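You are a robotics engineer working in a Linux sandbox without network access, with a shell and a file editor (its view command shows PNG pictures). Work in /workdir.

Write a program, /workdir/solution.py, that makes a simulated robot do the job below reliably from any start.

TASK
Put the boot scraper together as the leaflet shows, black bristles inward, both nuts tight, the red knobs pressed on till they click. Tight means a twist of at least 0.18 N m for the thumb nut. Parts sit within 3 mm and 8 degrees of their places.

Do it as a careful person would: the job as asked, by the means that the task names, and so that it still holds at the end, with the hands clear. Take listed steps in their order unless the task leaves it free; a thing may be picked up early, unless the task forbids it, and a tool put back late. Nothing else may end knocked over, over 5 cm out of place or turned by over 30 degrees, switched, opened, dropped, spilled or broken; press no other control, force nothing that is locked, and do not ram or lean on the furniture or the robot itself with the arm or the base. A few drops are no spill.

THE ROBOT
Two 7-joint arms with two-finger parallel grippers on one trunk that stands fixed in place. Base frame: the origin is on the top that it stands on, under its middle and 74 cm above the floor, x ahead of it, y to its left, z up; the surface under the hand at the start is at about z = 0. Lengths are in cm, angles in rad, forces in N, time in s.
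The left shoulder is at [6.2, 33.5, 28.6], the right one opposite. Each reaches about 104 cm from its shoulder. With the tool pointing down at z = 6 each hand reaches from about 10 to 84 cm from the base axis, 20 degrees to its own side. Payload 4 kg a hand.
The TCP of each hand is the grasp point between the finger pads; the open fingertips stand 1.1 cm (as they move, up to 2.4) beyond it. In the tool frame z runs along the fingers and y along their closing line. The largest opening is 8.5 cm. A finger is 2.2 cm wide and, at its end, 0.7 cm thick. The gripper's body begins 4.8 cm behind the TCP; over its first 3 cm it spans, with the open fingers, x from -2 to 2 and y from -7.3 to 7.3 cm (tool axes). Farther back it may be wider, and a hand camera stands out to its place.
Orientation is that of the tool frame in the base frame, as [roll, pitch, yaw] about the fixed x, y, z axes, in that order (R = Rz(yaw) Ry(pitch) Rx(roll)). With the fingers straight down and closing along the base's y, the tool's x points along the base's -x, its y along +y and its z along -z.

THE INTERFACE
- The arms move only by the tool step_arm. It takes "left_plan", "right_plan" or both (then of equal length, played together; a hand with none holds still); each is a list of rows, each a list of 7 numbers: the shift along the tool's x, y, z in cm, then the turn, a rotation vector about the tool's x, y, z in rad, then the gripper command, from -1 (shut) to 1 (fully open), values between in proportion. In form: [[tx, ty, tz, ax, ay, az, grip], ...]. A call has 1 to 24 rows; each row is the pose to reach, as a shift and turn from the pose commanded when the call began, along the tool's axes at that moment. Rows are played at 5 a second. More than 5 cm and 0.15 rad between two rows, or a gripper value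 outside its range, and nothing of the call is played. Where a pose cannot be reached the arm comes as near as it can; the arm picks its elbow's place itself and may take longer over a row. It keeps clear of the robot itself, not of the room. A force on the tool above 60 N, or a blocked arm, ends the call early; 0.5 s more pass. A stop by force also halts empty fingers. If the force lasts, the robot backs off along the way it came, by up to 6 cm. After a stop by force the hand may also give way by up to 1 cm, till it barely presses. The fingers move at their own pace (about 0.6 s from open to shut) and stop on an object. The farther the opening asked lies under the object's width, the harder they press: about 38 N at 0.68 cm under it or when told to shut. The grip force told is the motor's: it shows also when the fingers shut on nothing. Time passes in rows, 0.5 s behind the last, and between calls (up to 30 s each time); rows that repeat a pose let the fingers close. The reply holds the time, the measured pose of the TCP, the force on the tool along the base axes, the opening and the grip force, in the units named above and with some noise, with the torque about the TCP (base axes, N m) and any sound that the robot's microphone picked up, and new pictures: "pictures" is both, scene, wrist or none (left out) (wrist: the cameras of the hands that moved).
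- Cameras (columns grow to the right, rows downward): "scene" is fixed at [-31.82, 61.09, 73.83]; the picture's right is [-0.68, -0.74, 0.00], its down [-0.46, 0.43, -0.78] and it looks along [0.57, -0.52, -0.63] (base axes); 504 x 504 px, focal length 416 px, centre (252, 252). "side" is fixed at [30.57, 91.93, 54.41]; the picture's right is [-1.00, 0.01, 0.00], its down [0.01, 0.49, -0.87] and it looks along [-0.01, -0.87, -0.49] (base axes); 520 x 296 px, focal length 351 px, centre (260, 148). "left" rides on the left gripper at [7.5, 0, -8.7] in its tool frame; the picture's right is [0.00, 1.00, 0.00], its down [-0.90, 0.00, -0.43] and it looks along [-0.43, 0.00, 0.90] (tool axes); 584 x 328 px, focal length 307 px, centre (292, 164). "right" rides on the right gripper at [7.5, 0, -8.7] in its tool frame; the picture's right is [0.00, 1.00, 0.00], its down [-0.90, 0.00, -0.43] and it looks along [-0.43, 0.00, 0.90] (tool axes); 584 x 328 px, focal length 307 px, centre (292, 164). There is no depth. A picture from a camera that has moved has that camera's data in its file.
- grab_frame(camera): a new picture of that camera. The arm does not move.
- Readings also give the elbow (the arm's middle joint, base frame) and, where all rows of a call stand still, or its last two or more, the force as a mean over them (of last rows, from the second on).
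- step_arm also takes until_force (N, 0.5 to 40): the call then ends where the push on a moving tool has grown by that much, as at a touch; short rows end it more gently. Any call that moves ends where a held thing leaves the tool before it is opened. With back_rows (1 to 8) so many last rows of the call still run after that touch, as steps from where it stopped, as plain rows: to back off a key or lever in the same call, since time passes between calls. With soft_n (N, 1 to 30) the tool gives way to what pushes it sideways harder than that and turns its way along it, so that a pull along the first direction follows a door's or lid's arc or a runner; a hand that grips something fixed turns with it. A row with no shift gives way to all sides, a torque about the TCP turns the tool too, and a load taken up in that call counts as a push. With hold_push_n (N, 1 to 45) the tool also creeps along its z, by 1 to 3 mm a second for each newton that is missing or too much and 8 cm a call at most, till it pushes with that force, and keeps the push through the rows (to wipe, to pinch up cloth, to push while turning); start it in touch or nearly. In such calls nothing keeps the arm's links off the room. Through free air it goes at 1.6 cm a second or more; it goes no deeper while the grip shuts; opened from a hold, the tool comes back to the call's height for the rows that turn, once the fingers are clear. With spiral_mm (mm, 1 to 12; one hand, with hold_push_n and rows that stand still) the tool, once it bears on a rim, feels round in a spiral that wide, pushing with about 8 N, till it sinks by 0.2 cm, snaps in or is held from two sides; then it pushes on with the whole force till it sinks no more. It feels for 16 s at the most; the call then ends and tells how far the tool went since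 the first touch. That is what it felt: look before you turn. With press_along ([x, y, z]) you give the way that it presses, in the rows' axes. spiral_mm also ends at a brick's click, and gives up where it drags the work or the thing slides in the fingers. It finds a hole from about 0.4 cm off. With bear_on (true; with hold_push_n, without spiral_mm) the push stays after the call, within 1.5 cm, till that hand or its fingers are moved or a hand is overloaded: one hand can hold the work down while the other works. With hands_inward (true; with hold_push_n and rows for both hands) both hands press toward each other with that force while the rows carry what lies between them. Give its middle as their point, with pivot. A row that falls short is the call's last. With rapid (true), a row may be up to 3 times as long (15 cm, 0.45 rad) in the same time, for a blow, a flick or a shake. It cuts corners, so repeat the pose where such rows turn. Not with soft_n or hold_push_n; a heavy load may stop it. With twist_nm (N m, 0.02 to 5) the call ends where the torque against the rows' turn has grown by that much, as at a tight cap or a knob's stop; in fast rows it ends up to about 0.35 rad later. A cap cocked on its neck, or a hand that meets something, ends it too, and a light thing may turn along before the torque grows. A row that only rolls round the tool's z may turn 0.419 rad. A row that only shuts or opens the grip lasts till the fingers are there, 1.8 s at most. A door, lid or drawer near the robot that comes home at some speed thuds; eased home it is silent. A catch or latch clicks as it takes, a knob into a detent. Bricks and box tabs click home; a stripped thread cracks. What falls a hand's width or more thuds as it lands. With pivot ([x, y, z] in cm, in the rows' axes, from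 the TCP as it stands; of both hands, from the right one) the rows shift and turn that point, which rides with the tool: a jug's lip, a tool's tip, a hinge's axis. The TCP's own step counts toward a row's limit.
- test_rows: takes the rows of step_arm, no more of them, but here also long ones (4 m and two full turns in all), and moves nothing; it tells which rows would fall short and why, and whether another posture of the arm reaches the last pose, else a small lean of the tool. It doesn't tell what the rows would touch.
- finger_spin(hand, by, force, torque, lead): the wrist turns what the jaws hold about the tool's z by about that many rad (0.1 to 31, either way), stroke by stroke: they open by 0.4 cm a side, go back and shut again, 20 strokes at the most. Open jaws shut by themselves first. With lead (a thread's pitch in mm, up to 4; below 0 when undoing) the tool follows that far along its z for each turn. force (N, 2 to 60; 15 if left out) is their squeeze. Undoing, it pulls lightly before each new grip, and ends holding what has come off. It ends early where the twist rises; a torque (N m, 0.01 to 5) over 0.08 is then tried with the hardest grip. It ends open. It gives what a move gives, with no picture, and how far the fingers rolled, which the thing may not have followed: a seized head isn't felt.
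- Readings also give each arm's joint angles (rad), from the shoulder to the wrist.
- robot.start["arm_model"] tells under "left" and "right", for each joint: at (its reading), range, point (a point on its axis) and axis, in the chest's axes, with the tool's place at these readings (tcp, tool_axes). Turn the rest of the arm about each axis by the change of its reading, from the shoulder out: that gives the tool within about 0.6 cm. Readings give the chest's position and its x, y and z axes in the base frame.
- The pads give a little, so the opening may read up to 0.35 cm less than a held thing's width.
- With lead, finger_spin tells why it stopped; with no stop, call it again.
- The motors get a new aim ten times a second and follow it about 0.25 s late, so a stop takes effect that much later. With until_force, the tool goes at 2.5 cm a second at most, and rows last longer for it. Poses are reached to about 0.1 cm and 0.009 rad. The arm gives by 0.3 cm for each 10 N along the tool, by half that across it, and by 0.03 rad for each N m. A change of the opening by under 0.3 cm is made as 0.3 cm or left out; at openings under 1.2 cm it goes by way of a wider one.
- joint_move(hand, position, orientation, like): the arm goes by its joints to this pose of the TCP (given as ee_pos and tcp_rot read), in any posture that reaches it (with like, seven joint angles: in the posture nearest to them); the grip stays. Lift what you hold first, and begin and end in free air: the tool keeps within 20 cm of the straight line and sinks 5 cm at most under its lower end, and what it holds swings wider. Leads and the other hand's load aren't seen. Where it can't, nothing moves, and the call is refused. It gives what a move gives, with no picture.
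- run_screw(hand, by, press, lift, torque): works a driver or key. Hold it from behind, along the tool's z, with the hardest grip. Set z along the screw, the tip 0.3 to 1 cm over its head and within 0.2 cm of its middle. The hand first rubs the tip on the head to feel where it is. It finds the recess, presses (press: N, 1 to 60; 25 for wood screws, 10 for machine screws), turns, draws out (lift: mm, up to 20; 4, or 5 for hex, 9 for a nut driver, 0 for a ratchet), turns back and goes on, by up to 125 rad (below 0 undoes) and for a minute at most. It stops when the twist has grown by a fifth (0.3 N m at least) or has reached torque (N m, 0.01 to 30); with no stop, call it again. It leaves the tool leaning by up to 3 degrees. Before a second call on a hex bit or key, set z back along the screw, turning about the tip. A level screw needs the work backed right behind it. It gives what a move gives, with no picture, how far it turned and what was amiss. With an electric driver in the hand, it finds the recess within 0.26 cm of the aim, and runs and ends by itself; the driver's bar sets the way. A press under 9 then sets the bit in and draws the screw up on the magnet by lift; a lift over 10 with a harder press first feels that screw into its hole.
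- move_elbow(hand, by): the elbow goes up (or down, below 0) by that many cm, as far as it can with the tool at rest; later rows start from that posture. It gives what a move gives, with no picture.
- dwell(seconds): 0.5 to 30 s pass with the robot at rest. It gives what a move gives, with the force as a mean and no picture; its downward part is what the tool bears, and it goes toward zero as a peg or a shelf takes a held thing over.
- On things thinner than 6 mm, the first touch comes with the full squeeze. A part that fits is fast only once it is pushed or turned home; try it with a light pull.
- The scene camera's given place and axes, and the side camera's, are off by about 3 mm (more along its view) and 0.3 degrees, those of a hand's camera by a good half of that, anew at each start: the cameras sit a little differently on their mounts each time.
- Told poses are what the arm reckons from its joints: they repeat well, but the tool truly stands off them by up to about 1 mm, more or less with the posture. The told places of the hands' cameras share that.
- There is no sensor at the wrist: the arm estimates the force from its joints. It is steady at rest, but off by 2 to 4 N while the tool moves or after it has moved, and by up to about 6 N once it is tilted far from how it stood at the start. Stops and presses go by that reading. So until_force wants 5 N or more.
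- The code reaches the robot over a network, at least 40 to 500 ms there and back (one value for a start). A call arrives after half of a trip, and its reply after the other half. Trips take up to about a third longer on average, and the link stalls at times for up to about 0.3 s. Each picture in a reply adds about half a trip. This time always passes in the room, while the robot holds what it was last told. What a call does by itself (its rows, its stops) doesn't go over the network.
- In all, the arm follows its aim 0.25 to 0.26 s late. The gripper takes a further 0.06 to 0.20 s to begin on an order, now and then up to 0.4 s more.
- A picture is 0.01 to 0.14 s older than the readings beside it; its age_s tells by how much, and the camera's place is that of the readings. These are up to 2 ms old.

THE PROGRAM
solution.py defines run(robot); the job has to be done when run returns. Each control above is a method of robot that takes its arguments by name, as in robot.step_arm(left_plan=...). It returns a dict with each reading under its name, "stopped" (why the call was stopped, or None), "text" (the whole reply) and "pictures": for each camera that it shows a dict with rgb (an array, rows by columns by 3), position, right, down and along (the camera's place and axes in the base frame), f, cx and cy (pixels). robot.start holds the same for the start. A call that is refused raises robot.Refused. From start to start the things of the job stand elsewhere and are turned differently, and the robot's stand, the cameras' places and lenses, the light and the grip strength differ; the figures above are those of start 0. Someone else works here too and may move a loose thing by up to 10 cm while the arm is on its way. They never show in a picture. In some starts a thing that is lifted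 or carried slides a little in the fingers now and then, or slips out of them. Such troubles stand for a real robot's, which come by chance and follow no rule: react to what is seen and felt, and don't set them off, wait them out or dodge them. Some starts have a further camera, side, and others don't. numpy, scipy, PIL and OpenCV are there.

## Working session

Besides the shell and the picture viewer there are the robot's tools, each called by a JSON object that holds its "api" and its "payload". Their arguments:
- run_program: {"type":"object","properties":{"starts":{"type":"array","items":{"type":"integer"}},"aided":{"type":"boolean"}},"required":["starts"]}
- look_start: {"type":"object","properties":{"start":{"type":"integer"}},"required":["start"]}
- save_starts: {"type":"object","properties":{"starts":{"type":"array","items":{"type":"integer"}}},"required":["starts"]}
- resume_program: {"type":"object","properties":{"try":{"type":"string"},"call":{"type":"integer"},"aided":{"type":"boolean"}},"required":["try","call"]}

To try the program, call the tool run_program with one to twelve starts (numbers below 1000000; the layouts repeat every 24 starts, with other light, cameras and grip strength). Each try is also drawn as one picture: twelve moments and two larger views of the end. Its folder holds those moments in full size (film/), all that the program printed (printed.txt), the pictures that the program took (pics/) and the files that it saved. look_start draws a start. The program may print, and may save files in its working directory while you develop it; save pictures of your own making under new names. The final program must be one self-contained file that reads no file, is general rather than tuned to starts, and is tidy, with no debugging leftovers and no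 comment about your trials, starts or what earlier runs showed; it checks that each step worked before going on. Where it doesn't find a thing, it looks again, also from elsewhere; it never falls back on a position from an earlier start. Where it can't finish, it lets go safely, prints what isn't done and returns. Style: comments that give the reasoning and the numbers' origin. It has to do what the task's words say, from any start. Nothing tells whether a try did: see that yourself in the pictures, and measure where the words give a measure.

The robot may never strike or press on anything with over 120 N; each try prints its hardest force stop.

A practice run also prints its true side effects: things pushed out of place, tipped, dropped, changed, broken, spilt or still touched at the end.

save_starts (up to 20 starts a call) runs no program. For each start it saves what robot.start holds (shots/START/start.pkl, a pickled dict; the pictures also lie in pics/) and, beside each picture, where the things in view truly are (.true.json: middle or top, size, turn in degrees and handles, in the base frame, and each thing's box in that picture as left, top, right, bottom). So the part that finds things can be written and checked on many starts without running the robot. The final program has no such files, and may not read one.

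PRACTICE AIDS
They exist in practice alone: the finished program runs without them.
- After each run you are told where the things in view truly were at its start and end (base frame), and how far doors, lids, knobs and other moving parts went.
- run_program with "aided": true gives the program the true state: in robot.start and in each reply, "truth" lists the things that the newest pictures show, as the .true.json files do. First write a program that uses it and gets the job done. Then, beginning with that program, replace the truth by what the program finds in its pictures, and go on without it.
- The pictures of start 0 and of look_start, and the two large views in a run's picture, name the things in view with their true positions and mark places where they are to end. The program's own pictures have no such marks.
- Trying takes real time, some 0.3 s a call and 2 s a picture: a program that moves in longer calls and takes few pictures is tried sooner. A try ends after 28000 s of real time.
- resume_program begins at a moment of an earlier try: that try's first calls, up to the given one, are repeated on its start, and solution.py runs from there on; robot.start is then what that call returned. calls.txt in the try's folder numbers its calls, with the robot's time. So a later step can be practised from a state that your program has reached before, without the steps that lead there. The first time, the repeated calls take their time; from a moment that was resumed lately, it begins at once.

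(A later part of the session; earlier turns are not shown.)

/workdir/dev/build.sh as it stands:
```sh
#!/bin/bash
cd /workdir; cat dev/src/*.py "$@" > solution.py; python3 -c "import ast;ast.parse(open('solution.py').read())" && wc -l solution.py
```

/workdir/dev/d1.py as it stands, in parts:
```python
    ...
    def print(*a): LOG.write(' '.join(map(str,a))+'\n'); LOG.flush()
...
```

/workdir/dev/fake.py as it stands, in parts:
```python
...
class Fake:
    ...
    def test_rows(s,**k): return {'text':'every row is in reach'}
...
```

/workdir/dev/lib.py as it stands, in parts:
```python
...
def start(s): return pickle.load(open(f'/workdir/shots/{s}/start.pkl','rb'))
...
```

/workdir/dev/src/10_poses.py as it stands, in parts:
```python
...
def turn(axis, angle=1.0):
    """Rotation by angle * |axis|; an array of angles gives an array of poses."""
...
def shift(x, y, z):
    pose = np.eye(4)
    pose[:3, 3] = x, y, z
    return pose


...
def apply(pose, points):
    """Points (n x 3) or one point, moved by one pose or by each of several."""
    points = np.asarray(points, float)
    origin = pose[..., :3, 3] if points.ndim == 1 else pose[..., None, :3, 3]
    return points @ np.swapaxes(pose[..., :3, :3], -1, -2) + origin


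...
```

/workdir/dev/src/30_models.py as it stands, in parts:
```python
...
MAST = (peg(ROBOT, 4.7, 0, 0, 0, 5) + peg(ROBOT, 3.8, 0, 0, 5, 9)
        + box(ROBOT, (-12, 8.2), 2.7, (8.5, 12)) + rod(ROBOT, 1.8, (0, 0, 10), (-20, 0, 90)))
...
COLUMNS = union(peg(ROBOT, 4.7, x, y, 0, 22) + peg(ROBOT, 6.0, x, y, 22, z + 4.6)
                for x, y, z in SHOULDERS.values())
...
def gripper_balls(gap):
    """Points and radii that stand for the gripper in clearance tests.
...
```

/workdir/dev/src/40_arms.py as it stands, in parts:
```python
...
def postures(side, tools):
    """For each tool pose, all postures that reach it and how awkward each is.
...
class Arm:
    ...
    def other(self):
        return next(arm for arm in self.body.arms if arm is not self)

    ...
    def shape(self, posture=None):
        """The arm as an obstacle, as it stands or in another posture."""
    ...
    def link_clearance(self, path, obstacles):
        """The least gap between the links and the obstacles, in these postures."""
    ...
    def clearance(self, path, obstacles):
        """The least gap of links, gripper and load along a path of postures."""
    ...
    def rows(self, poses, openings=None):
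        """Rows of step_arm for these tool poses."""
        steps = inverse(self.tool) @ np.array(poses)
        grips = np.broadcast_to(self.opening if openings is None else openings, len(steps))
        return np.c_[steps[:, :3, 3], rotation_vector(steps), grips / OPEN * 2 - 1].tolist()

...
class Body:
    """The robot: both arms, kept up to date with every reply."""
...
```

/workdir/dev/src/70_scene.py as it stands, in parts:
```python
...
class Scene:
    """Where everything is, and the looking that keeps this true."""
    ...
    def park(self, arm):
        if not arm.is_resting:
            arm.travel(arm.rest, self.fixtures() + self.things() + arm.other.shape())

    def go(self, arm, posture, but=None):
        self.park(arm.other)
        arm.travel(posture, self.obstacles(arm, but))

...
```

```bash
cd /workdir; grep -v "joint [lr]\|view" runs/014_start14/log.txt | sed -n '/examine red/,$p' | grep -v "base_in\|line_up" | cut -c1-200 | head -40
cat > dev/d2.py <<'E'


def run(robot):
    import pickle
    body=Body(robot); sc=Scene(body); rng=np.random.default_rng(int(robot.start['left_ee_pos'][0]*100)); out=[]
    for arm in body.arms:
        for centre in ((6,33),(6,-33),(0,0)):
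            tools=[]
            while len(tools)<45:
                a=rng.uniform(-1.7,1.7); r=rng.uniform(6,20); gap=rng.choice([0,4,6.6])
                T=shift(centre[0]+r*np.cos(a),centre[1]+r*np.sin(a),rng.uniform(3,4.5))@turn(Z,rng.uniform(0,7))@turn(Y,rng.choice([0,.35,.6,.87])*rng.choice([1,-1]))@turn(X,np.pi)
                pts,rad=gripper_balls(float(gap)); c=(MAST+COLUMNS).clearance(apply(T,pts),rad,6)
                if not 0.2<c<4.5: continue
                Q,C=postures(arm.side,T[None]); q=Q[0,C[0].argmin()]
                if not np.isfinite(C.min()) or arm.link_clearance(q[None],MAST+COLUMNS+arm.other.shape(arm.other.rest))<2: continue
                tools.append((T,gap,c,q))
            sc.park(arm.other)
            T=shift(centre[0]+22,centre[1],22)@turn(X,np.pi); Q,C=postures(arm.side,np.array([T@turn(Z,a) for a in (0,np.pi)])); k=np.unravel_index(C.argmin(),C.shape)
            try: sc.go(arm,Q[k])
            except Setback as e: print(e)
            for T,gap,c,q in tools:
                t=robot.test_rows(**{arm.side+'_plan':arm.rows([T],[gap])})['text']; out.append((arm.side,centre,T,gap,c,q,t))
    pickle.dump(out,open('probe.pkl','wb'))
E
dev/build.sh dev/d2.py
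```

```text
1065.2 examine red knob at [-22.2 -23.5   1. ] tilt 179
1073.3    examine -> red knob at [-21.9 -23.5   1. ] tilt 178 err [-0.02 -0.01 -0.08] tilt 178/180 cpu 0.8
1073.3 take red knob right slant 47 open +1.4 hold [-1.5  0.  -0.6]
1077.9       step_ r 2 {} [ 18.08 -23.45  10.03] F [-1.6 -1.1  0.1] Mz -0.11 gap 4.00 
1084.3       step_ r 2 {'until_force': 12} [ 13.73 -19.55   4.35] F [-2.1  1.1 -3.1] Mz 0.19 gap 4.00 
1086.0       step_ r 5 {'until_force': 12} [ 12.87 -21.08   2.59] F [-1.4 -0.8 -4.6] Mz -0.08 gap 4.00 
1087.6       step_ r 2 {} [ 12.9  -21.13   2.57] F [-1.4 -0.7 -4.8] Mz -0.05 gap 2.56 
1088.7       step_ r 2 {'until_force': 15} [ 12.94 -21.04   3.59] F [-0.4  0.4 -4.3] Mz -0.23 gap 2.56 
1092.2       step_ r 9 {'until_force': 15} [ 15.45 -16.7    8.29] F [-2.1 -0.7 -3.7] Mz -0.13 gap 2.56 
1092.2    hand: ev 524/531 edges 0.69 of 276 key 2.8 shows True slid by [ 0.02 -0.   -0.03] [ 0.28 -0.33  0.28]
1092.2    in hand moved [ 0.05  0.02 -0.03] [ 0.3  -0.97  0.3 ] err [-0.08 -0.03 -0.01] tilt 178/180
1092.2 put_down 
1104.3       step_ r 3 {'until_force': 8.0} [27.09 24.52  5.48] F [-1.  -2.   1.9] Mz 0.3 gap 2.56 
1106.8       step_ r 7 {'until_force': 5} [27.14 24.51  4.44] F [-3.1 -2.5  2.3] Mz 0.1 gap 2.56 stopped in row 7 (right hand): the force on the tool changed by as much as was asked; the commanded pos
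1108.3       step_ r 2 {} [27.13 24.51  4.44] F [-3.  -2.5  1.9] Mz 0.11 gap 3.97 
1111.0       step_ r 9 {'until_force': 20} [25.02 23.28  8.81] F [-1.2 -2.4  0.1] Mz 0.03 gap 3.97 
1111.0    put_down ->  cpu 1.0
1111.0 examine red knob at [-16.1 -40.8   2.1] tilt 2
1122.6    examine -> red knob at [-16.1 -40.6   2.2] tilt 3 err [-0.02  0.   -0.07] tilt 3/0 cpu 0.9
1122.6 take red knob left slant 13 open +1.4 hold [-0.5   0.    3.16]
1125.3       step_ l 2 {} [21.97 60.75 40.04] F [-0.2 -0.7 -0.5] Mz -0.11 gap 4.00 
1142.3       step_ l 2 {'until_force': 12} [ 18.63 -38.78   6.68] F [-1.2 -0.4 -0.5] Mz 0.09 gap 4.00 
1144.0       step_ l 5 {'until_force': 12} [ 18.31 -39.38   4.37] F [-1.1 -0.1 -0.4] Mz 0.05 gap 4.00 
1145.5       step_ l 2 {} [ 18.3  -39.35   4.35] F [-1.  -0.1 -0.8] Mz 0.05 gap 2.59 
1146.6       step_ l 2 {'until_force': 15} [ 18.15 -39.25   5.23] F [-1.5 -0.8 -1.9] Mz 0.05 gap 2.59 
1150.2       step_ l 9 {'until_force': 15} [ 19.39 -38.19  12.12] F [-1.2 -1.2 -2.3] Mz -0.06 gap 2.59 
1150.2    hand: ev 319/322 edges 0.69 of 199 key 1.8 shows True slid by [-0.02 -0.01  0.03] [-0.88 -0.02  0.25]
1150.2    in hand moved [-0.02 -0.01  0.03] [-0.29  0.14  0.08] err [-0.04 -0.11 -0.1 ] tilt 4/0
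1156.2 insert seat 11
1156.2    hand: ev 367/376 edges 0.63 of 194 key 2.3 shows True slid by [ 1.01  0.02 -1.12] [  0.89 -43.05  -0.45]
1156.2    in hand moved [-0.01  0.01 -0.05] [ 0.03  0.33 -0.01] err [-0.07 -0.03 -0.12] tilt 0/3
1158.2       step_ l 1 {'until_force': 12} [34.61 13.44 19.19] F [ 0.   0.  -1.1] Mz 0.02 gap 2.59 
1158.2    hand: ev 368/375 edges 0.63 of 195 key 2.3 shows True slid by [ 1.04  0.01 -1.14] [  0.56 -42.36  -0.17]
1158.2    in hand moved [ 0.03  0.   -0.02] [-0.03 -0.09  0.01] err [-0.06 -0.02 -0.14] tilt 0/3
1159.7       step_ l 1 {} [34.62 13.42 18.82] F [-0.3 -0.3 -1.4] Mz -0.06 gap 2.59 
1161.2       step_ l 5 {'until_force': 8.0} [34.61 13.44 18.33] F [-0.7 -0.5 -0.1] Mz -0.02 gap 2.59 stopped in row 4 (left hand): the force on the tool changed by as much as was asked; the commanded 
1163.0       step_ l 5 {'hold_push_n': 10} [34.62 13.44 18.33] F [-2.3  0.5  9.7] Mz -0.03 gap 2.59 
1165.8       step_ l 3 {'hold_push_n': 12, 'spiral_mm': 3} [34.5  13.44 17.56] F [-1.  -0.5  2.6] Mz -0.03 gap 2.59 the left tool went since the first touch: [-0.14, 0.01, -0.76] | stopped in row 3 (l
1166.7       step_ l 1 {} [34.5  13.44 17.56] F [-1.  -0.6  2.2] Mz -0.04 gap 2.59 
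1166.7    insert -> True cpu 0.6
1996 solution.py
```

{"api": "run_program", "payload": {"starts": [0], "aided": true}}

```text
start 0: the program ran to its end; ended at 105 s after 284 calls; force stops 0; side effects: none; picture: runs/015_start0/film.png
truly, at the start (base frame, cm): sole brush middle [29.5, 38.4, 3.4], turned 104.0 degrees; sole brush middle [13.7, 33.9, 1.6], turned -174.0 degrees; sole brush middle [27.0, 46.0, 3.4], turned -90.0 degrees; clamp bar middle [40.0, 38.0, 3.5], turned -90.0 degrees; clamp bar middle [45.5, 38.0, 3.5], turned 90.0 degrees; side brush middle [31.1, -15.2, 2.9], turned -39.0 degrees; side brush middle [32.0, -31.8, 2.9], turned 157.0 degrees; side brush middle [41.7, -12.5, 2.9], turned 180.0 degrees; side brush middle [44.4, -25.9, 2.9], turned -142.0 degrees; thumb nut middle [12.5, -7.6, 0.8], turned 113.0 degrees; red knob middle [15.6, -21.9, 1.1], turned -69.0 degrees; thumb nut middle [12.2, -26.9, 0.8], turned -121.0 degrees; red knob middle [13.9, -12.6, 1.1], turned 131.0 degrees; boot scraper leaflet middle [61.3, 11.0, 13.3], turned -90.0 degrees; blue football shirt middle [31.6, 65.0, 4.2], its own corners (two of the hem, then the upper outer ends) [[25.2, 65.7, 0.6], [33.1, 67.4, 0.5], [34.4, 57.6, 3.0], [26.1, 70.1, 0.5]], the middle of its top edge [40.9, 59.0, 0.6], 15% lying open; small laundry basket middle [31.5, 64.5, 4.3], turned -90.0 degrees
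truly, at the end (base frame, cm): sole brush middle [29.5, 38.4, 3.4], turned 104.0 degrees; sole brush middle [13.7, 33.9, 1.6], turned -174.0 degrees; sole brush middle [27.0, 46.0, 3.4], turned -90.0 degrees; clamp bar middle [40.0, 38.0, 3.5], turned -90.0 degrees; clamp bar middle [45.5, 38.0, 3.5], turned 90.0 degrees; side brush middle [31.1, -15.2, 2.9], turned -39.0 degrees; side brush middle [32.0, -31.8, 2.9], turned 157.0 degrees; side brush middle [41.7, -12.5, 2.9], turned 180.0 degrees; side brush middle [44.4, -25.9, 2.9], turned -142.0 degrees; thumb nut middle [12.5, -7.6, 0.8], turned 113.0 degrees; red knob middle [15.6, -21.9, 1.1], turned -69.0 degrees; thumb nut middle [12.2, -26.9, 0.8], turned -121.0 degrees; red knob middle [13.9, -12.6, 1.1], turned 131.0 degrees; boot scraper base middle [34.0, 11.0, 8.3], turned -90.0 degrees; boot scraper board middle [34.0, 11.0, 1.0], turned -90.0 degrees; blue football shirt middle [31.6, 65.0, 4.2], its own corners (two of the hem, then the upper outer ends) [[25.2, 65.7, 0.6], [33.1, 67.4, 0.5], [34.4, 57.6, 3.0], [26.1, 70.1, 0.5]], the middle of its top edge [40.9, 59.0, 0.6], 15% lying open
```

```bash
cd /workdir && ls && ls dev dev/src runs tmp && wc -l dev/src/*.py && cat dev/build.sh && cat dev/log.py && cat dev/ed.py
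```

```text
dev
pics
runs
shots
solution.py
start0
tmp
dev:
build.sh
d1.py
d2.py
dimfit.py
e1.py
e2.py
e3.py
e4.py
e5.py
e6.py
e7.py
e8.py
ed.py
fake.py
fit_base.py
fit_parts.py
lib.py
log.py
src
viz.py
xlib.py

dev/src:
00_head.py
10_poses.py
20_shapes.py
30_models.py
40_arms.py
50_vision.py
60_parts.py
70_scene.py
80_planning.py
90_job.py

runs:
003_start2
004_start22
005_start4
006_start4
007_start4
008_start4
009_start4
010_start4
011_start0
011_start14
011_start2
011_start22
012_start1
012_start14
012_start18
012_start22
012_start23
012_start5
012_start6
012_start7
013_start3
013_start4
014_start0
014_start14
014_start3
014_start4
015_start0

tmp:
a.png
a0.txt
a1.txt
b.png
basepar.json
col.pkl
col.py
col2.py
colA.pkl
crops.py
fit_0.pkl
fit_1.pkl
fit_14.pkl
fit_18.pkl
fit_2.pkl
fit_22.pkl
fit_23.pkl
fit_5.pkl
fit_6.pkl
fit_7.pkl
lay.py
mont.py
o1
o1.txt
o2
p1.py
p2.py
p3.py
sheet.py
t1.py
t10.py
t11.py
t2.py
t3.py
t4.py
t5.py
t6.py
t7.py
t8.py
t9.py
v.png
v1.py
w
    22 dev/src/00_head.py
    82 dev/src/10_poses.py
   167 dev/src/20_shapes.py
   109 dev/src/30_models.py
   293 dev/src/40_arms.py
   297 dev/src/50_vision.py
   150 dev/src/60_parts.py
   252 dev/src/70_scene.py
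   291 dev/src/80_planning.py
   310 dev/src/90_job.py
  1973 total
#!/bin/bash
cd /workdir; cat dev/src/*.py "$@" > solution.py; python3 -c "import ast;ast.parse(open('solution.py').read())" && wc -l solution.py


# ======== development logging ========
import pickle as _pk, time as _tm, traceback as _tb, os as _os
from PIL import Image as _Im
np.set_printoptions(precision=2,suppress=True,linewidth=200)
_L=open('log.txt','w'); _S={'n':0,'tag':'','body':None,'truth':[],'t0':_tm.time()}
_TK={'sole brush':(0,0,2.2),'clamp bar':(0,.45,1.5),'side brush':(0,1.3,0),'thumb nut':(0,0,.8),'red knob':(0,0,1.05)}
def log(*a):
    t=_S['body'].reply['time'] if _S['body'] else 0
    print('%6.1f'%t,*a,file=_L,flush=True)
def _cmp(kind,pose):
    T=[t for t in _S['truth'] if t['name']==kind.name]
    if not T: return ''
    c=apply(pose,_TK[kind.name]); t=min(T,key=lambda t:length(c-t['centre']))
    return 'err %s tilt %.0f/%d'%(c-t['centre'],angle_between(pose[:3,2],Z)/DEG,t['tilt'])
_call=Body.call
def _c(self,name,**k):
    _S['body']=self
    try: r=_call(self,name,**k)
    except self.robot.Refused as e:
        log('   REFUSED',name,str(e)[:200]); raise
    side=k.get('hand') or ('left' if 'left_plan' in k else 'right'); arm=[a for a in self.arms if a.side==side][0]
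    extra=[l for l in r['text'].split('\n') if not l.startswith(('left_','right_','chest','time')) and 'joints allow' not in l and l.strip()]
    opts={a:b for a,b in k.items() if a in('until_force','hold_push_n','spiral_mm','twist_nm')}
    if name=='joint_move': opts={'dq':round(float(np.abs(np.array(k['like'])-arm.posture).max()),2)}
    log('     ',name[:5],side[0],len(k.get(side+'_plan',[])),opts,arm.tool[:3,3],'F',arm.force,'Mz',r[side+'_moment'][2],'gap %.2f'%arm.gap,' | '.join(e[:170] for e in extra))
    return r
Body.call=_c
_cs=Arm.can_slide
def _can(self,*g):
    r=_cs(self,*g)
    if not r: log('   TEST',self.body.robot.test_rows(**{self.side+'_plan':self.rows(g)})['text'][:400])
    return r
Arm.can_slide=_can
def _view(self,arm):
    r=self.body.robot.grab_frame(camera=arm.side); P=r['pictures'][arm.side]; _S['truth']=r.get('truth') or []
    _S['n']+=1; name='%03d_%s'%(_S['n'],_S['tag'])
    _pk.dump({**P,'side':arm.side,'truth':r.get('truth'),'B':self.base,'mount':arm.mount,'hold':arm.hold if arm.part else None,'first':arm.first_hold,
              'parts':[(p.kind.name,p.pose,SEATS.index(p.seat) if p.seat else None,p is arm.part) for p in self.parts],
              'read':{k:v for k,v in self.body.reply.items() if k not in('pictures','truth','arm_model')}},open(name+'.pkl','wb'))
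    log('    view',name)
    return View(P,self.fixtures()+arm.shape()+arm.other.shape(),arm.mount)
Scene.view=_view
def _wrap(cls,name,before=None,after=None):
    f=getattr(cls,name)
    def g(self,*a,**k):
        old=_S['tag']; _S['tag']=name; t0=_tm.process_time()
        if before: log(name,before(self,*a))
        try:
            r=f(self,*a,**k)
            if after: log('  ',name,'->',after(self,r,*a),'cpu %.1f'%(_tm.process_time()-t0))
            return r
        except Setback as e:
            log('  ',name,'SETBACK',e); raise
        finally: _S['tag']=old
    setattr(cls,name,g)
def _pb(sc,p): return '%s at %s tilt %.0f'%(p.kind.name,apply(inverse(sc.base),p.middle).round(1),angle_between(p.pose[:3,2],Z)/DEG)
_wrap(Scene,'survey',lambda s:'',lambda s,r:'base %s missing %s'%(s.base[:3,3],[s.missing(k) for k in KINDS]))
_wrap(Scene,'examine',lambda s,p:_pb(s,p),lambda s,r,p:_pb(s,p)+' '+_cmp(p.kind,p.pose))
_wrap(Scene,'base_in',None,lambda s,r,*a:'%s'%(twist_between(s.base,r,s.base[:3,3])*[1,1,1,57,57,57]))
_wrap(Job,'take',lambda s,p,g,w:'%s %s slant %.0f open +%.1f hold %s'%(p.kind.name,w.arm.side,slant(w.tool)/DEG,w.opening-g.width,g.pose[:3,3]))
_lih=Job.look_in_hand
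def _l(self,arm):
    old=arm.part.pose; tag=_S['tag']; _S['tag']='hand'
    try: v=_lih(self,arm)
    finally: _S['tag']=tag
    t=twist_between(old,arm.part.pose,arm.part.kind.middle(old)); R=arm.tool[:3,:3]
    log('   in hand moved',t[:3]@R,t[3:]@R/DEG,_cmp(arm.part.kind,arm.part.pose)); return v
Job.look_in_hand=_l
_wrap(Job,'put_down',lambda s,a:'',lambda s,r,a:'')
_wrap(Job,'line_up',None,lambda s,r,a,seat:'goal %s off %s'%(r[:3,3],(a.tool-r)[:3,3]))
_wrap(Job,'insert',lambda s,a,seat:'seat %d'%SEATS.index(seat),lambda s,r,*a:r)
_wrap(Job,'sits',None,lambda s,r,p,*a:'%s %s'%(r,_cmp(p.kind,p.pose)))
_wrap(Job,'confirm'); _wrap(Job,'fit')
_wrap(Job,'tighten',lambda s,p:'',lambda s,r,p:''); _wrap(Job,'press',lambda s,p:'',lambda s,r,p:'')
_wrap(Job,'shove',lambda s,p:_pb(s.scene,p),lambda s,r,p:r); _wrap(Job,'move',None,None)
def DEBUG(kind,sights,steady,best,axes):
    t=twist_between(steady,kind.nearest_twin(best,steady),kind.middle(steady)); e,f=kind.outline.support(steady,sights[0])
    log('   hand: ev %.0f/%.0f edges %.2f of %.0f key %.1f shows %s slid by'%(kind.evidence(steady,sights[0]),kind.evidence(best,sights[0]),f/(e+20),e,np.r_[kind.key_odds(steady,sights[0]),0].mean(),kind.shows(steady,sights)),t[:3]@axes,t[3:]@axes/DEG)
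_run=run
def run(robot):
    try: _run(robot)
    except Exception: log(_tb.format_exc()); print(_tb.format_exc()[-1500:])
    print('sim %.0f real %.0f'%(_S['body'].reply['time'],_tm.time()-_S['t0']))
def sub(f,*pairs):
    p='/workdir/dev/src/'+f if '/' not in f else f; s=open(p).read()
    for a,b in pairs:
        assert s.count(a)==1,(f,s.count(a),a)
        s=s.replace(a,b)
    open(p,'w').write(s)
def between(f,a,b,new):
    """replace from the start of a up to (not including) b"""
    p='/workdir/dev/src/'+f if '/' not in f else f; s=open(p).read()
    assert s.count(a)==1,(f,s.count(a),a); i=s.index(a); j=s.index(b,i+len(a)) if b else len(s)
    open(p,'w').write(s[:i]+new+s[j:])
```

```bash
cd /workdir && cat dev/src/00_head.py dev/src/10_poses.py dev/src/20_shapes.py dev/src/30_models.py
```

```text
"""Puts the boot scraper together as its leaflet shows.

Order: three sole brushes, two clamp bars, two thumb nuts, two lower and two
upper side brushes, two red knobs.

Every thing is a model of boxes and cylinders. The same models are matched to
the hand cameras' pictures, to find the things, and tested against the arms, to
plan grasps and paths. Each part is looked at before it is taken, in the hand,
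and on its seat. A part that lies badly is first put down the right way up.

Lengths are in cm, forces in N, angles in rad; a pose is a 4 x 4 matrix.
"""
import contextlib
import functools
import heapq
import itertools

import cv2
import numpy as np
from scipy import ndimage
from scipy.spatial.transform import Rotation


# ------------------------------------------------------------------ poses

DEG = np.pi / 180
X, Y, Z = np.eye(3)
SIGNS = (1, -1)


def turn(axis, angle=1.0):
    """Rotation by angle * |axis|; an array of angles gives an array of poses."""
    vector = np.asarray(angle, float)[..., None] * np.asarray(axis, float)
    pose = np.tile(np.eye(4), vector.shape[:-1] + (1, 1))
    matrix = Rotation.from_rotvec(vector.reshape(-1, 3)).as_matrix()
    pose[..., :3, :3] = matrix.reshape(vector.shape[:-1] + (3, 3))
    return pose


def shift(x, y, z):
    pose = np.eye(4)
    pose[:3, 3] = x, y, z
    return pose


def frame(z_axis, x_hint, origin):
    """The pose with this z axis whose x axis is nearest to the hint."""
    z_axis = unit(z_axis)
    y_axis = np.cross(z_axis, x_hint)
    if np.linalg.norm(y_axis) < 1e-6:
        y_axis = np.cross(z_axis, np.roll(x_hint, 1))
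    y_axis = unit(y_axis)
    pose = shift(*origin)
    pose[:3, :3] = np.column_stack([np.cross(y_axis, z_axis), y_axis, z_axis])
    return pose


def inverse(pose):
    return np.linalg.inv(pose)


def apply(pose, points):
    """Points (n x 3) or one point, moved by one pose or by each of several."""
    points = np.asarray(points, float)
    origin = pose[..., :3, 3] if points.ndim == 1 else pose[..., None, :3, 3]
    return points @ np.swapaxes(pose[..., :3, :3], -1, -2) + origin


def unit(vectors):
    vectors = np.asarray(vectors, float)
    return vectors / (np.linalg.norm(vectors, axis=-1, keepdims=True) + 1e-12)


def length(vectors):
    return np.linalg.norm(vectors, axis=-1)


def angle_between(a, b):
    return np.arccos(np.clip(np.sum(unit(a) * unit(b), axis=-1), -1, 1))


def rotation_vector(pose):
    return Rotation.from_matrix(pose[..., :3, :3]).as_rotvec()


def twisted(pose, twist, centre):
    """The pose turned by twist[3:] about a point, then shifted by twist[:3]."""
    return shift(*(centre + twist[:3])) @ turn(twist[3:]) @ shift(*-centre) @ pose


def twist_between(start, end, centre):
    """The twist about this point that takes one pose to the other."""
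    motion = end @ inverse(start)
    return np.r_[apply(motion, centre) - centre, rotation_vector(motion)]


def circle(count):
    return np.arange(count) * 2 * np.pi / count


def spaced(low, high, step):
    """From low to high, both included, at most a step apart."""
    return np.linspace(low, high, int(np.ceil(abs(high - low) / step - 1e-9)) + 1)


# ----------------------------------------------------------------- shapes

PAINTS = (OTHER, ROBOT, TABLE, PLANK, WOOD, GREEN, RED, BRASS, STEEL, BLACK, BROWN,
          HOLE) = range(12)


class Shape:
    """A union of painted solids: boxes, and cylinders along their own z."""

    def __init__(self, poses=(), halves=(), rounds=(), paints=()):
        self.poses = np.reshape(poses, (-1, 4, 4))
        self.halves = np.reshape(halves, (-1, 3))
        self.rounds = np.array(rounds, bool)
        self.paints = np.array(paints, int)

    def _fields(self):
        return self.poses, self.halves, self.rounds, self.paints

    def __len__(self):
        return len(self.paints)

    def __getitem__(self, which):
        return Shape(*(field[which] for field in self._fields()))

    def __add__(self, other):
        return Shape(*map(np.concatenate, zip(self._fields(), other._fields())))

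    def at(self, pose):
        return Shape(pose @ self.poses, self.halves, self.rounds, self.paints)

    def bounds(self):
        """The lower and upper corner of each solid's upright bounding box."""
        extent = np.einsum('kij,kj->ki', np.abs(self.poses[:, :3, :3]), self.halves)
        return self.poses[:, :3, 3] - extent, self.poses[:, :3, 3] + extent

    def near(self, points, reach):
        """The solids that may lie within this reach of the points."""
        points = np.reshape(points, (-1, 3))
        low, high = self.bounds()
        return self[np.all((low < points.max(0) + reach) & (high > points.min(0) - reach), 1)]

    def _local(self, points):
        return (points - self.poses[:, None, :3, 3]) @ self.poses[:, :3, :3]

    def distances(self, points):
        """Signed distance of each point (columns) from each solid (rows)."""
        local = self._local(points)
        out = np.abs(local) - self.halves[:, None]
        radial = length(local[self.rounds, :, :2]) - self.halves[self.rounds, :1]
        out[self.rounds, :, 0], out[self.rounds, :, 1] = radial, -np.inf
        return length(np.maximum(out, 0)) + np.minimum(out.max(-1), 0)

    def clearance(self, points, radii=0.0, enough=3.0):
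        """The least gap between the shape and these balls, capped at `enough`."""
        solids = self.near(points, enough + np.max(radii))
        if not len(solids):
            return enough
        gaps = solids.distances(points.reshape(-1, 3)).min(0).reshape(points.shape[:-1])
        return min(enough, float(np.min(gaps - radii)))

    def spans(self, origin, rays):
        """Where each ray (columns) enters and leaves each solid (rows); inf for a miss."""
        start = self._local(origin[None])
        along = rays @ self.poses[:, :3, :3]
        along = np.where(np.abs(along) < 1e-9, 1e-9, along)
        middle, half = -start / along, self.halves[:, None] / np.abs(along)
        enter, leave = (middle - half).max(-1), (middle + half).min(-1)
        k = self.rounds
        square = np.sum(along[k, :, :2] ** 2, -1)
        nearest = -np.sum(start[k, :, :2] * along[k, :, :2], -1) / square
        chord = nearest ** 2 - (np.sum(start[k, :, :2] ** 2, -1) - self.halves[k, :1] ** 2) / square
        chord = np.sign(chord) * np.sqrt(np.abs(chord))
        enter[k], leave[k] = np.maximum(enter[k], nearest - chord), np.minimum(leave[k], nearest + chord)
        miss = (leave < enter) | (leave < 0)
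        return np.where(miss, np.inf, enter), np.where(miss, np.inf, leave)

    def cast(self, origin, rays):
        """Depth and paint of what each ray meets first; inf and OTHER for nothing."""
        if not len(self):
            return np.full(len(rays), np.inf), np.full(len(rays), OTHER)
        enter = self.spans(origin, rays)[0]
        depth = enter.min(0)
        return depth, np.where(np.isfinite(depth), self.paints[enter.argmin(0)], OTHER)

    def corners(self):
        """The eight corners of each solid's own box."""
        return apply(self.poses, self.halves[:, None] * list(itertools.product(SIGNS, repeat=3)))

    def paint_at(self, points):
        """The paint of the last solid that holds each point; OTHER outside the shape."""
        inside = self.distances(points)[::-1] < 0
        return np.where(inside.any(0), self.paints[::-1][inside.argmax(0)], OTHER)

    def edges(self, step):
        """Samples on the edges that can show: point, direction, length and solid."""
        rows = []
        for k, (half, is_round) in enumerate(zip(self.halves, self.rounds)):
            if is_round:
                count = max(10, int(2 * np.pi * half[0] / step))
                for out, sign in itertools.product(apply(turn(Z, circle(count)), X), SIGNS):
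                    rows.append((k, out * half[0] + sign * half[2] * Z, out, Z, 2 * np.pi * half[0] / count))
                continue
            for along, a, b in ((X, Y, Z), (Y, Z, X), (Z, X, Y)):
                count = max(2, int(2 * (half @ along) / step))
                for t, s1, s2 in itertools.product((np.arange(count) + 0.5) / count * 2 - 1, SIGNS, SIGNS):
                    rows.append((k, half * (t * along + s1 * a + s2 * b), a, b, 2 * (half @ along) / count))
        solid, points, a, b, sizes = map(np.array, zip(*rows))
        points, a, b = (np.einsum('nij,nj->ni', self.poses[solid, :3, :3], v) for v in (points, a, b))
        points += self.poses[solid, :3, 3]
        # Where faces of one paint run on into each other, the four quadrants round
        # the line are alike in pairs, and no edge shows.
        p, q, r, s = (self.paint_at(points + 0.02 * (s1 * a + s2 * b)) for s1 in SIGNS for s2 in SIGNS)
        shows = ~((p == q) & (r == s) | (p == r) & (q == s)) & (np.min([p, q, r, s], 0) == OTHER)
        return points[shows], np.cross(a, b)[shows], sizes[shows], solid[shows]

    def flanks(self, eye, step):
        """Like edges(), for the lines where the cylinders' sides turn away from an eye."""
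        rows = [(np.zeros((0, 3)), np.zeros((0, 3)), np.zeros(0), np.zeros(0, int))]
        for k in np.flatnonzero(self.rounds & (self.paints != HOLE)):
            pose, (radius, _, half) = self.poses[k], self.halves[k]
            x, y, _ = (eye - pose[:3, 3]) @ pose[:3, :3]
            if np.hypot(x, y) > 1.5 * radius:
                count = max(2, int(2 * half / step))
                angles = np.arctan2(y, x) + np.repeat(SIGNS, count) * np.arccos(radius / np.hypot(x, y))
                heights = np.tile((np.arange(count) + 0.5) / count * 2 - 1, 2) * half
                points = apply(pose, np.c_[radius * np.cos(angles), radius * np.sin(angles), heights])
                rows.append((points, np.tile(pose[:3, 2], (2 * count, 1)),
                             np.full(2 * count, 2 * half / count), np.full(2 * count, k)))
        return tuple(map(np.concatenate, zip(*rows)))

    def surface(self, step):
        """Points on the solids' surfaces, at most a step apart."""
        clouds = []
        for pose, half, is_round in zip(self.poses, self.halves, self.rounds):
            if is_round:
                around = turn(Z, circle(max(8, int(2 * np.pi * half[0] / step) + 1)))
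                ring = apply(around, X * half[0])
                points = [ring + z * Z for z in spaced(-half[2], half[2], step)]
                points += [ring[::2] / 2 + z * Z for z in (-half[2], half[2])]
                points = np.concatenate(points)
            else:
                points = np.array(list(itertools.product(*(spaced(-h, h, step) for h in half))))
                points = points[np.any(np.abs(points) > half - 1e-6, 1)]
            clouds.append(apply(pose, points))
        return np.concatenate(clouds)


def box(paint, *spans):
    """A box from three spans (from, to); a single number h stands for (-h, h)."""
    spans = np.array([(-s, s) if np.isscalar(s) else s for s in spans], float)
    return Shape(shift(*spans.mean(1)), np.ptp(spans, axis=1) / 2, [False], [paint])


def rod(paint, radius, start, end):
    start, end = np.array(start, float), np.array(end, float)
    return Shape(frame(end - start, X, (start + end) / 2),
                 [radius, radius, length(end - start) / 2], [True], [paint])


def peg(paint, radius, x, y, bottom, top):
    return rod(paint, radius, (x, y, bottom), (x, y, top))


def union(shapes):
    return sum(shapes, Shape())


# ----------------------------------------------------------------- models
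# All sizes were measured in close pictures from the hand cameras.

# The scraper's frame: origin on the table under the plate's middle, x along the
# sole brushes and toward the leaflet, y along the line of the two posts.
BOARD_X, BOARD_Y, BOARD_TOP = 17.0, 44.0, 1.2
PLATE_X, PLATE_Y, PLATE_TOP = 10.4, 14.4, 2.4
LEDGE_TOP, STUD_X, STUD_TOP, PIN_Y = 3.4, 8.4, 5.2, 5.5
SOLE_PITCH = 5.0
POST_Y, PEDESTAL_TOP, POST_TOP, TIP_TOP = 12.2, 7.4, 14.3, 15.4


def scraper_base():
    solids = [box(GREEN, PLATE_X, PLATE_Y, (BOARD_TOP, PLATE_TOP))]
    for s in SIGNS:
        solids += [box(GREEN, (s * 7.55, s * 9.27), 7.0, (PLATE_TOP, LEDGE_TOP)),
                   peg(STEEL, 0.3, s * STUD_X, 0, LEDGE_TOP, STUD_TOP),
                   box(GREEN, 1.08, 1.08, (PLATE_TOP, PEDESTAL_TOP)).at(shift(0, s * POST_Y, 0)),
                   box(GREEN, 0.59, 0.59, (PEDESTAL_TOP, POST_TOP)).at(shift(0, s * POST_Y, 0)),
                   peg(STEEL, 0.37, 0, s * POST_Y, POST_TOP, TIP_TOP)]
        for t in SIGNS:
            solids.append(peg(STEEL, 0.29, s * STUD_X, t * PIN_Y, LEDGE_TOP, 4.1))
            solids += [box(GREEN, (s * 4.5, s * 5.9), (y + t * 1.66, y + t * 2.0), (PLATE_TOP, 3.05))
                       for y in (-SOLE_PITCH, 0, SOLE_PITCH)]
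    return union(solids)


BASE = scraper_base()
# The board bears two pairs of rails for the bars and two pegs for the nuts.
BOARD = union([box(PLANK, BOARD_X, BOARD_Y, (-1, BOARD_TOP))]
              + [box(WOOD, x, (y - 0.36, y + 0.36), (BOARD_TOP, 2.0))
                 for x in ((3.4, 7.9), (9.5, 14.0)) for y in (23.5, 30.5)]
              + [peg(WOOD, radius, -12.5, y, BOARD_TOP, top)
                 for radius, top in ((0.6, 1.5), (0.2, 2.4)) for y in (-21, -27)])
WALL_X = 38.0
TABLE_TOP = box(TABLE, (-60, WALL_X), 90, (-4, 0))
# Keep-out zones of the work station: the leaflet, an A-frame 42 wide whose front
# rises 26.5 over 14.5 from the board's edge; the wall behind it; and the laundry
# basket, 13 high, beyond the board's left end.
LEAFLET = (box(OTHER, (0, 30.4), 21.2, (-3, 0)).at(shift(17.4, 0, 0) @ turn(Y, -61 * DEG))
           + box(OTHER, (31.5, WALL_X), 21.2, (0, 26.5)))
STATION = (LEAFLET + box(OTHER, (WALL_X, WALL_X + 20), 150, (-4, 150))
           + box(OTHER, (-18, 13), (45, 64), (0, 13)))

# Each part's long axis is its x, and z is up when it sits on the scraper.
SOLE_SHAPE = (box(WOOD, 7.43, 1.58, (0, 0.95)) + box(WOOD, 6.17, 1.58, (0.95, 1.9))
              + box(BROWN, 5.7, 1.28, (1.9, 4.36)))
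BAR_SHAPE = (box(STEEL, 7.0, (-1.0, 1.9), (0, 0.29))
             + union(box(STEEL, (s * 2.82, s * 7.0), (1.56, 1.9), (0.29, 3.0)) for s in SIGNS)
             + union(peg(HOLE, 0.33, x, 0, -0.005, 0.295) for x in (-PIN_Y, 0, PIN_Y)))
NUT_SHAPE = (peg(BRASS, 1.31, 0, 0, 0.58, 1.6) + peg(BRASS, 0.75, 0, 0, 0, 0.58)
             + peg(HOLE, 0.3, 0, 0, -0.005, 1.605))
SIDE_SHAPE = (box(WOOD, 5.49, 1.3, 1.68) + box(BLACK, 5.1, (1.3, 3.85), 1.3)
              + box(HOLE, 0.65, 0.65, 1.685))
KNOB_SHAPE = (peg(RED, 1.28, 0, 0, 0, 1.76) + peg(RED, 0.87, 0, 0, 1.76, 2.09)
              + peg(HOLE, 0.42, 0, 0, -0.005, 1.1))

# The robot's own fixed parts, in its base frame: the mast with its foot and
# bracket, and the two arms' columns.
MAST = (peg(ROBOT, 4.7, 0, 0, 0, 5) + peg(ROBOT, 3.8, 0, 0, 5, 9)
        + box(ROBOT, (-12, 8.2), 2.7, (8.5, 12)) + rod(ROBOT, 1.8, (0, 0, 10), (-20, 0, 90)))
SHOULDERS = {'left': np.array([6.0, 33.0, 28.58]), 'right': np.array([6.0, -33.0, 28.58])}
COLUMNS = union(peg(ROBOT, 4.7, x, y, 0, 22) + peg(ROBOT, 6.0, x, y, 22, z + 4.6)
                for x, y, z in SHOULDERS.values())

# The gripper, in the tool frame.
OPEN, PAD_LENGTH, PAD_HALF = 8.5, 3.75, 1.1
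CAMERA = frame((-0.43, 0, 0.903), Y, (7.51, 0, -8.675))
WRIST_BODY = (peg(ROBOT, 3.9, 0, 0, -26, -10) + box(ROBOT, (-5.5, -3), 1.7, (-12, -8.2))
              + box(ROBOT, (3.7, 9.8), 1.8, (-12.5, -8.2))
              + box(ROBOT, (3.7, 8), 4.5, (-16.5, -13.5)))


def fingertip(gap):
    """How far the tips stand beyond the TCP: each finger swings on a 5.7 cm link."""
    return 1.08 + 0.95 * (np.sqrt(5.715 ** 2 - (gap / 2 - 0.49) ** 2) - 4.3)


def fingers(gap):
    """The palm and, for each side, pad, finger, knuckle, inner and outer link."""
    def link(half_width, start, end):
        start, end = np.r_[0, start], np.r_[0, end]
        return box(ROBOT, half_width, 0.65, (0, length(end - start))).at(frame(end - start, X, start))

    tip, y = fingertip(gap), gap / 2
    solids = [box(ROBOT, 2.0, 3.8, (-10, -6.5)), box(ROBOT, 1.5, 2.0, (-6.5, -4.8))]
    for s in SIGNS:
        solids += [box(ROBOT, PAD_HALF, (s * y, s * (y + 0.7)), (tip - PAD_LENGTH, tip)),
                   box(ROBOT, 0.8, (s * (y + 0.7), s * (y + 1.35)), (tip - 4.5, tip - 0.6)),
                   box(ROBOT, 1.4, (s * y, s * (y + 2.9)), (tip - 5.6, tip - 4.45)),
                   link(1.8, (s * (y + 0.7), tip - 4.7), (s * 1.3, -8.5)),
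                   link(1.5, (s * (y + 2.4), tip - 4.9), (s * (5.75 + 0.09 * gap), -6.9 - 0.3 * gap))]
    return union(solids)


@functools.lru_cache(None)
def gripper_balls(gap):
    """Points and radii that stand for the gripper in clearance tests.

    They lie densely on the fingertips, which work among thin pins. Elsewhere
    they are sparse and have a radius to make up for it.
    """
    shape = fingers(gap)
    at_tip = shape.poses[:, 2, 3] > fingertip(gap) - 3
    clouds = shape[at_tip].surface(0.75), shape[~at_tip].surface(1.6), WRIST_BODY.surface(3.0)
    radii = np.repeat([0, 0.1, 0.5], [len(cloud) for cloud in clouds])
    return np.concatenate(clouds), radii
```

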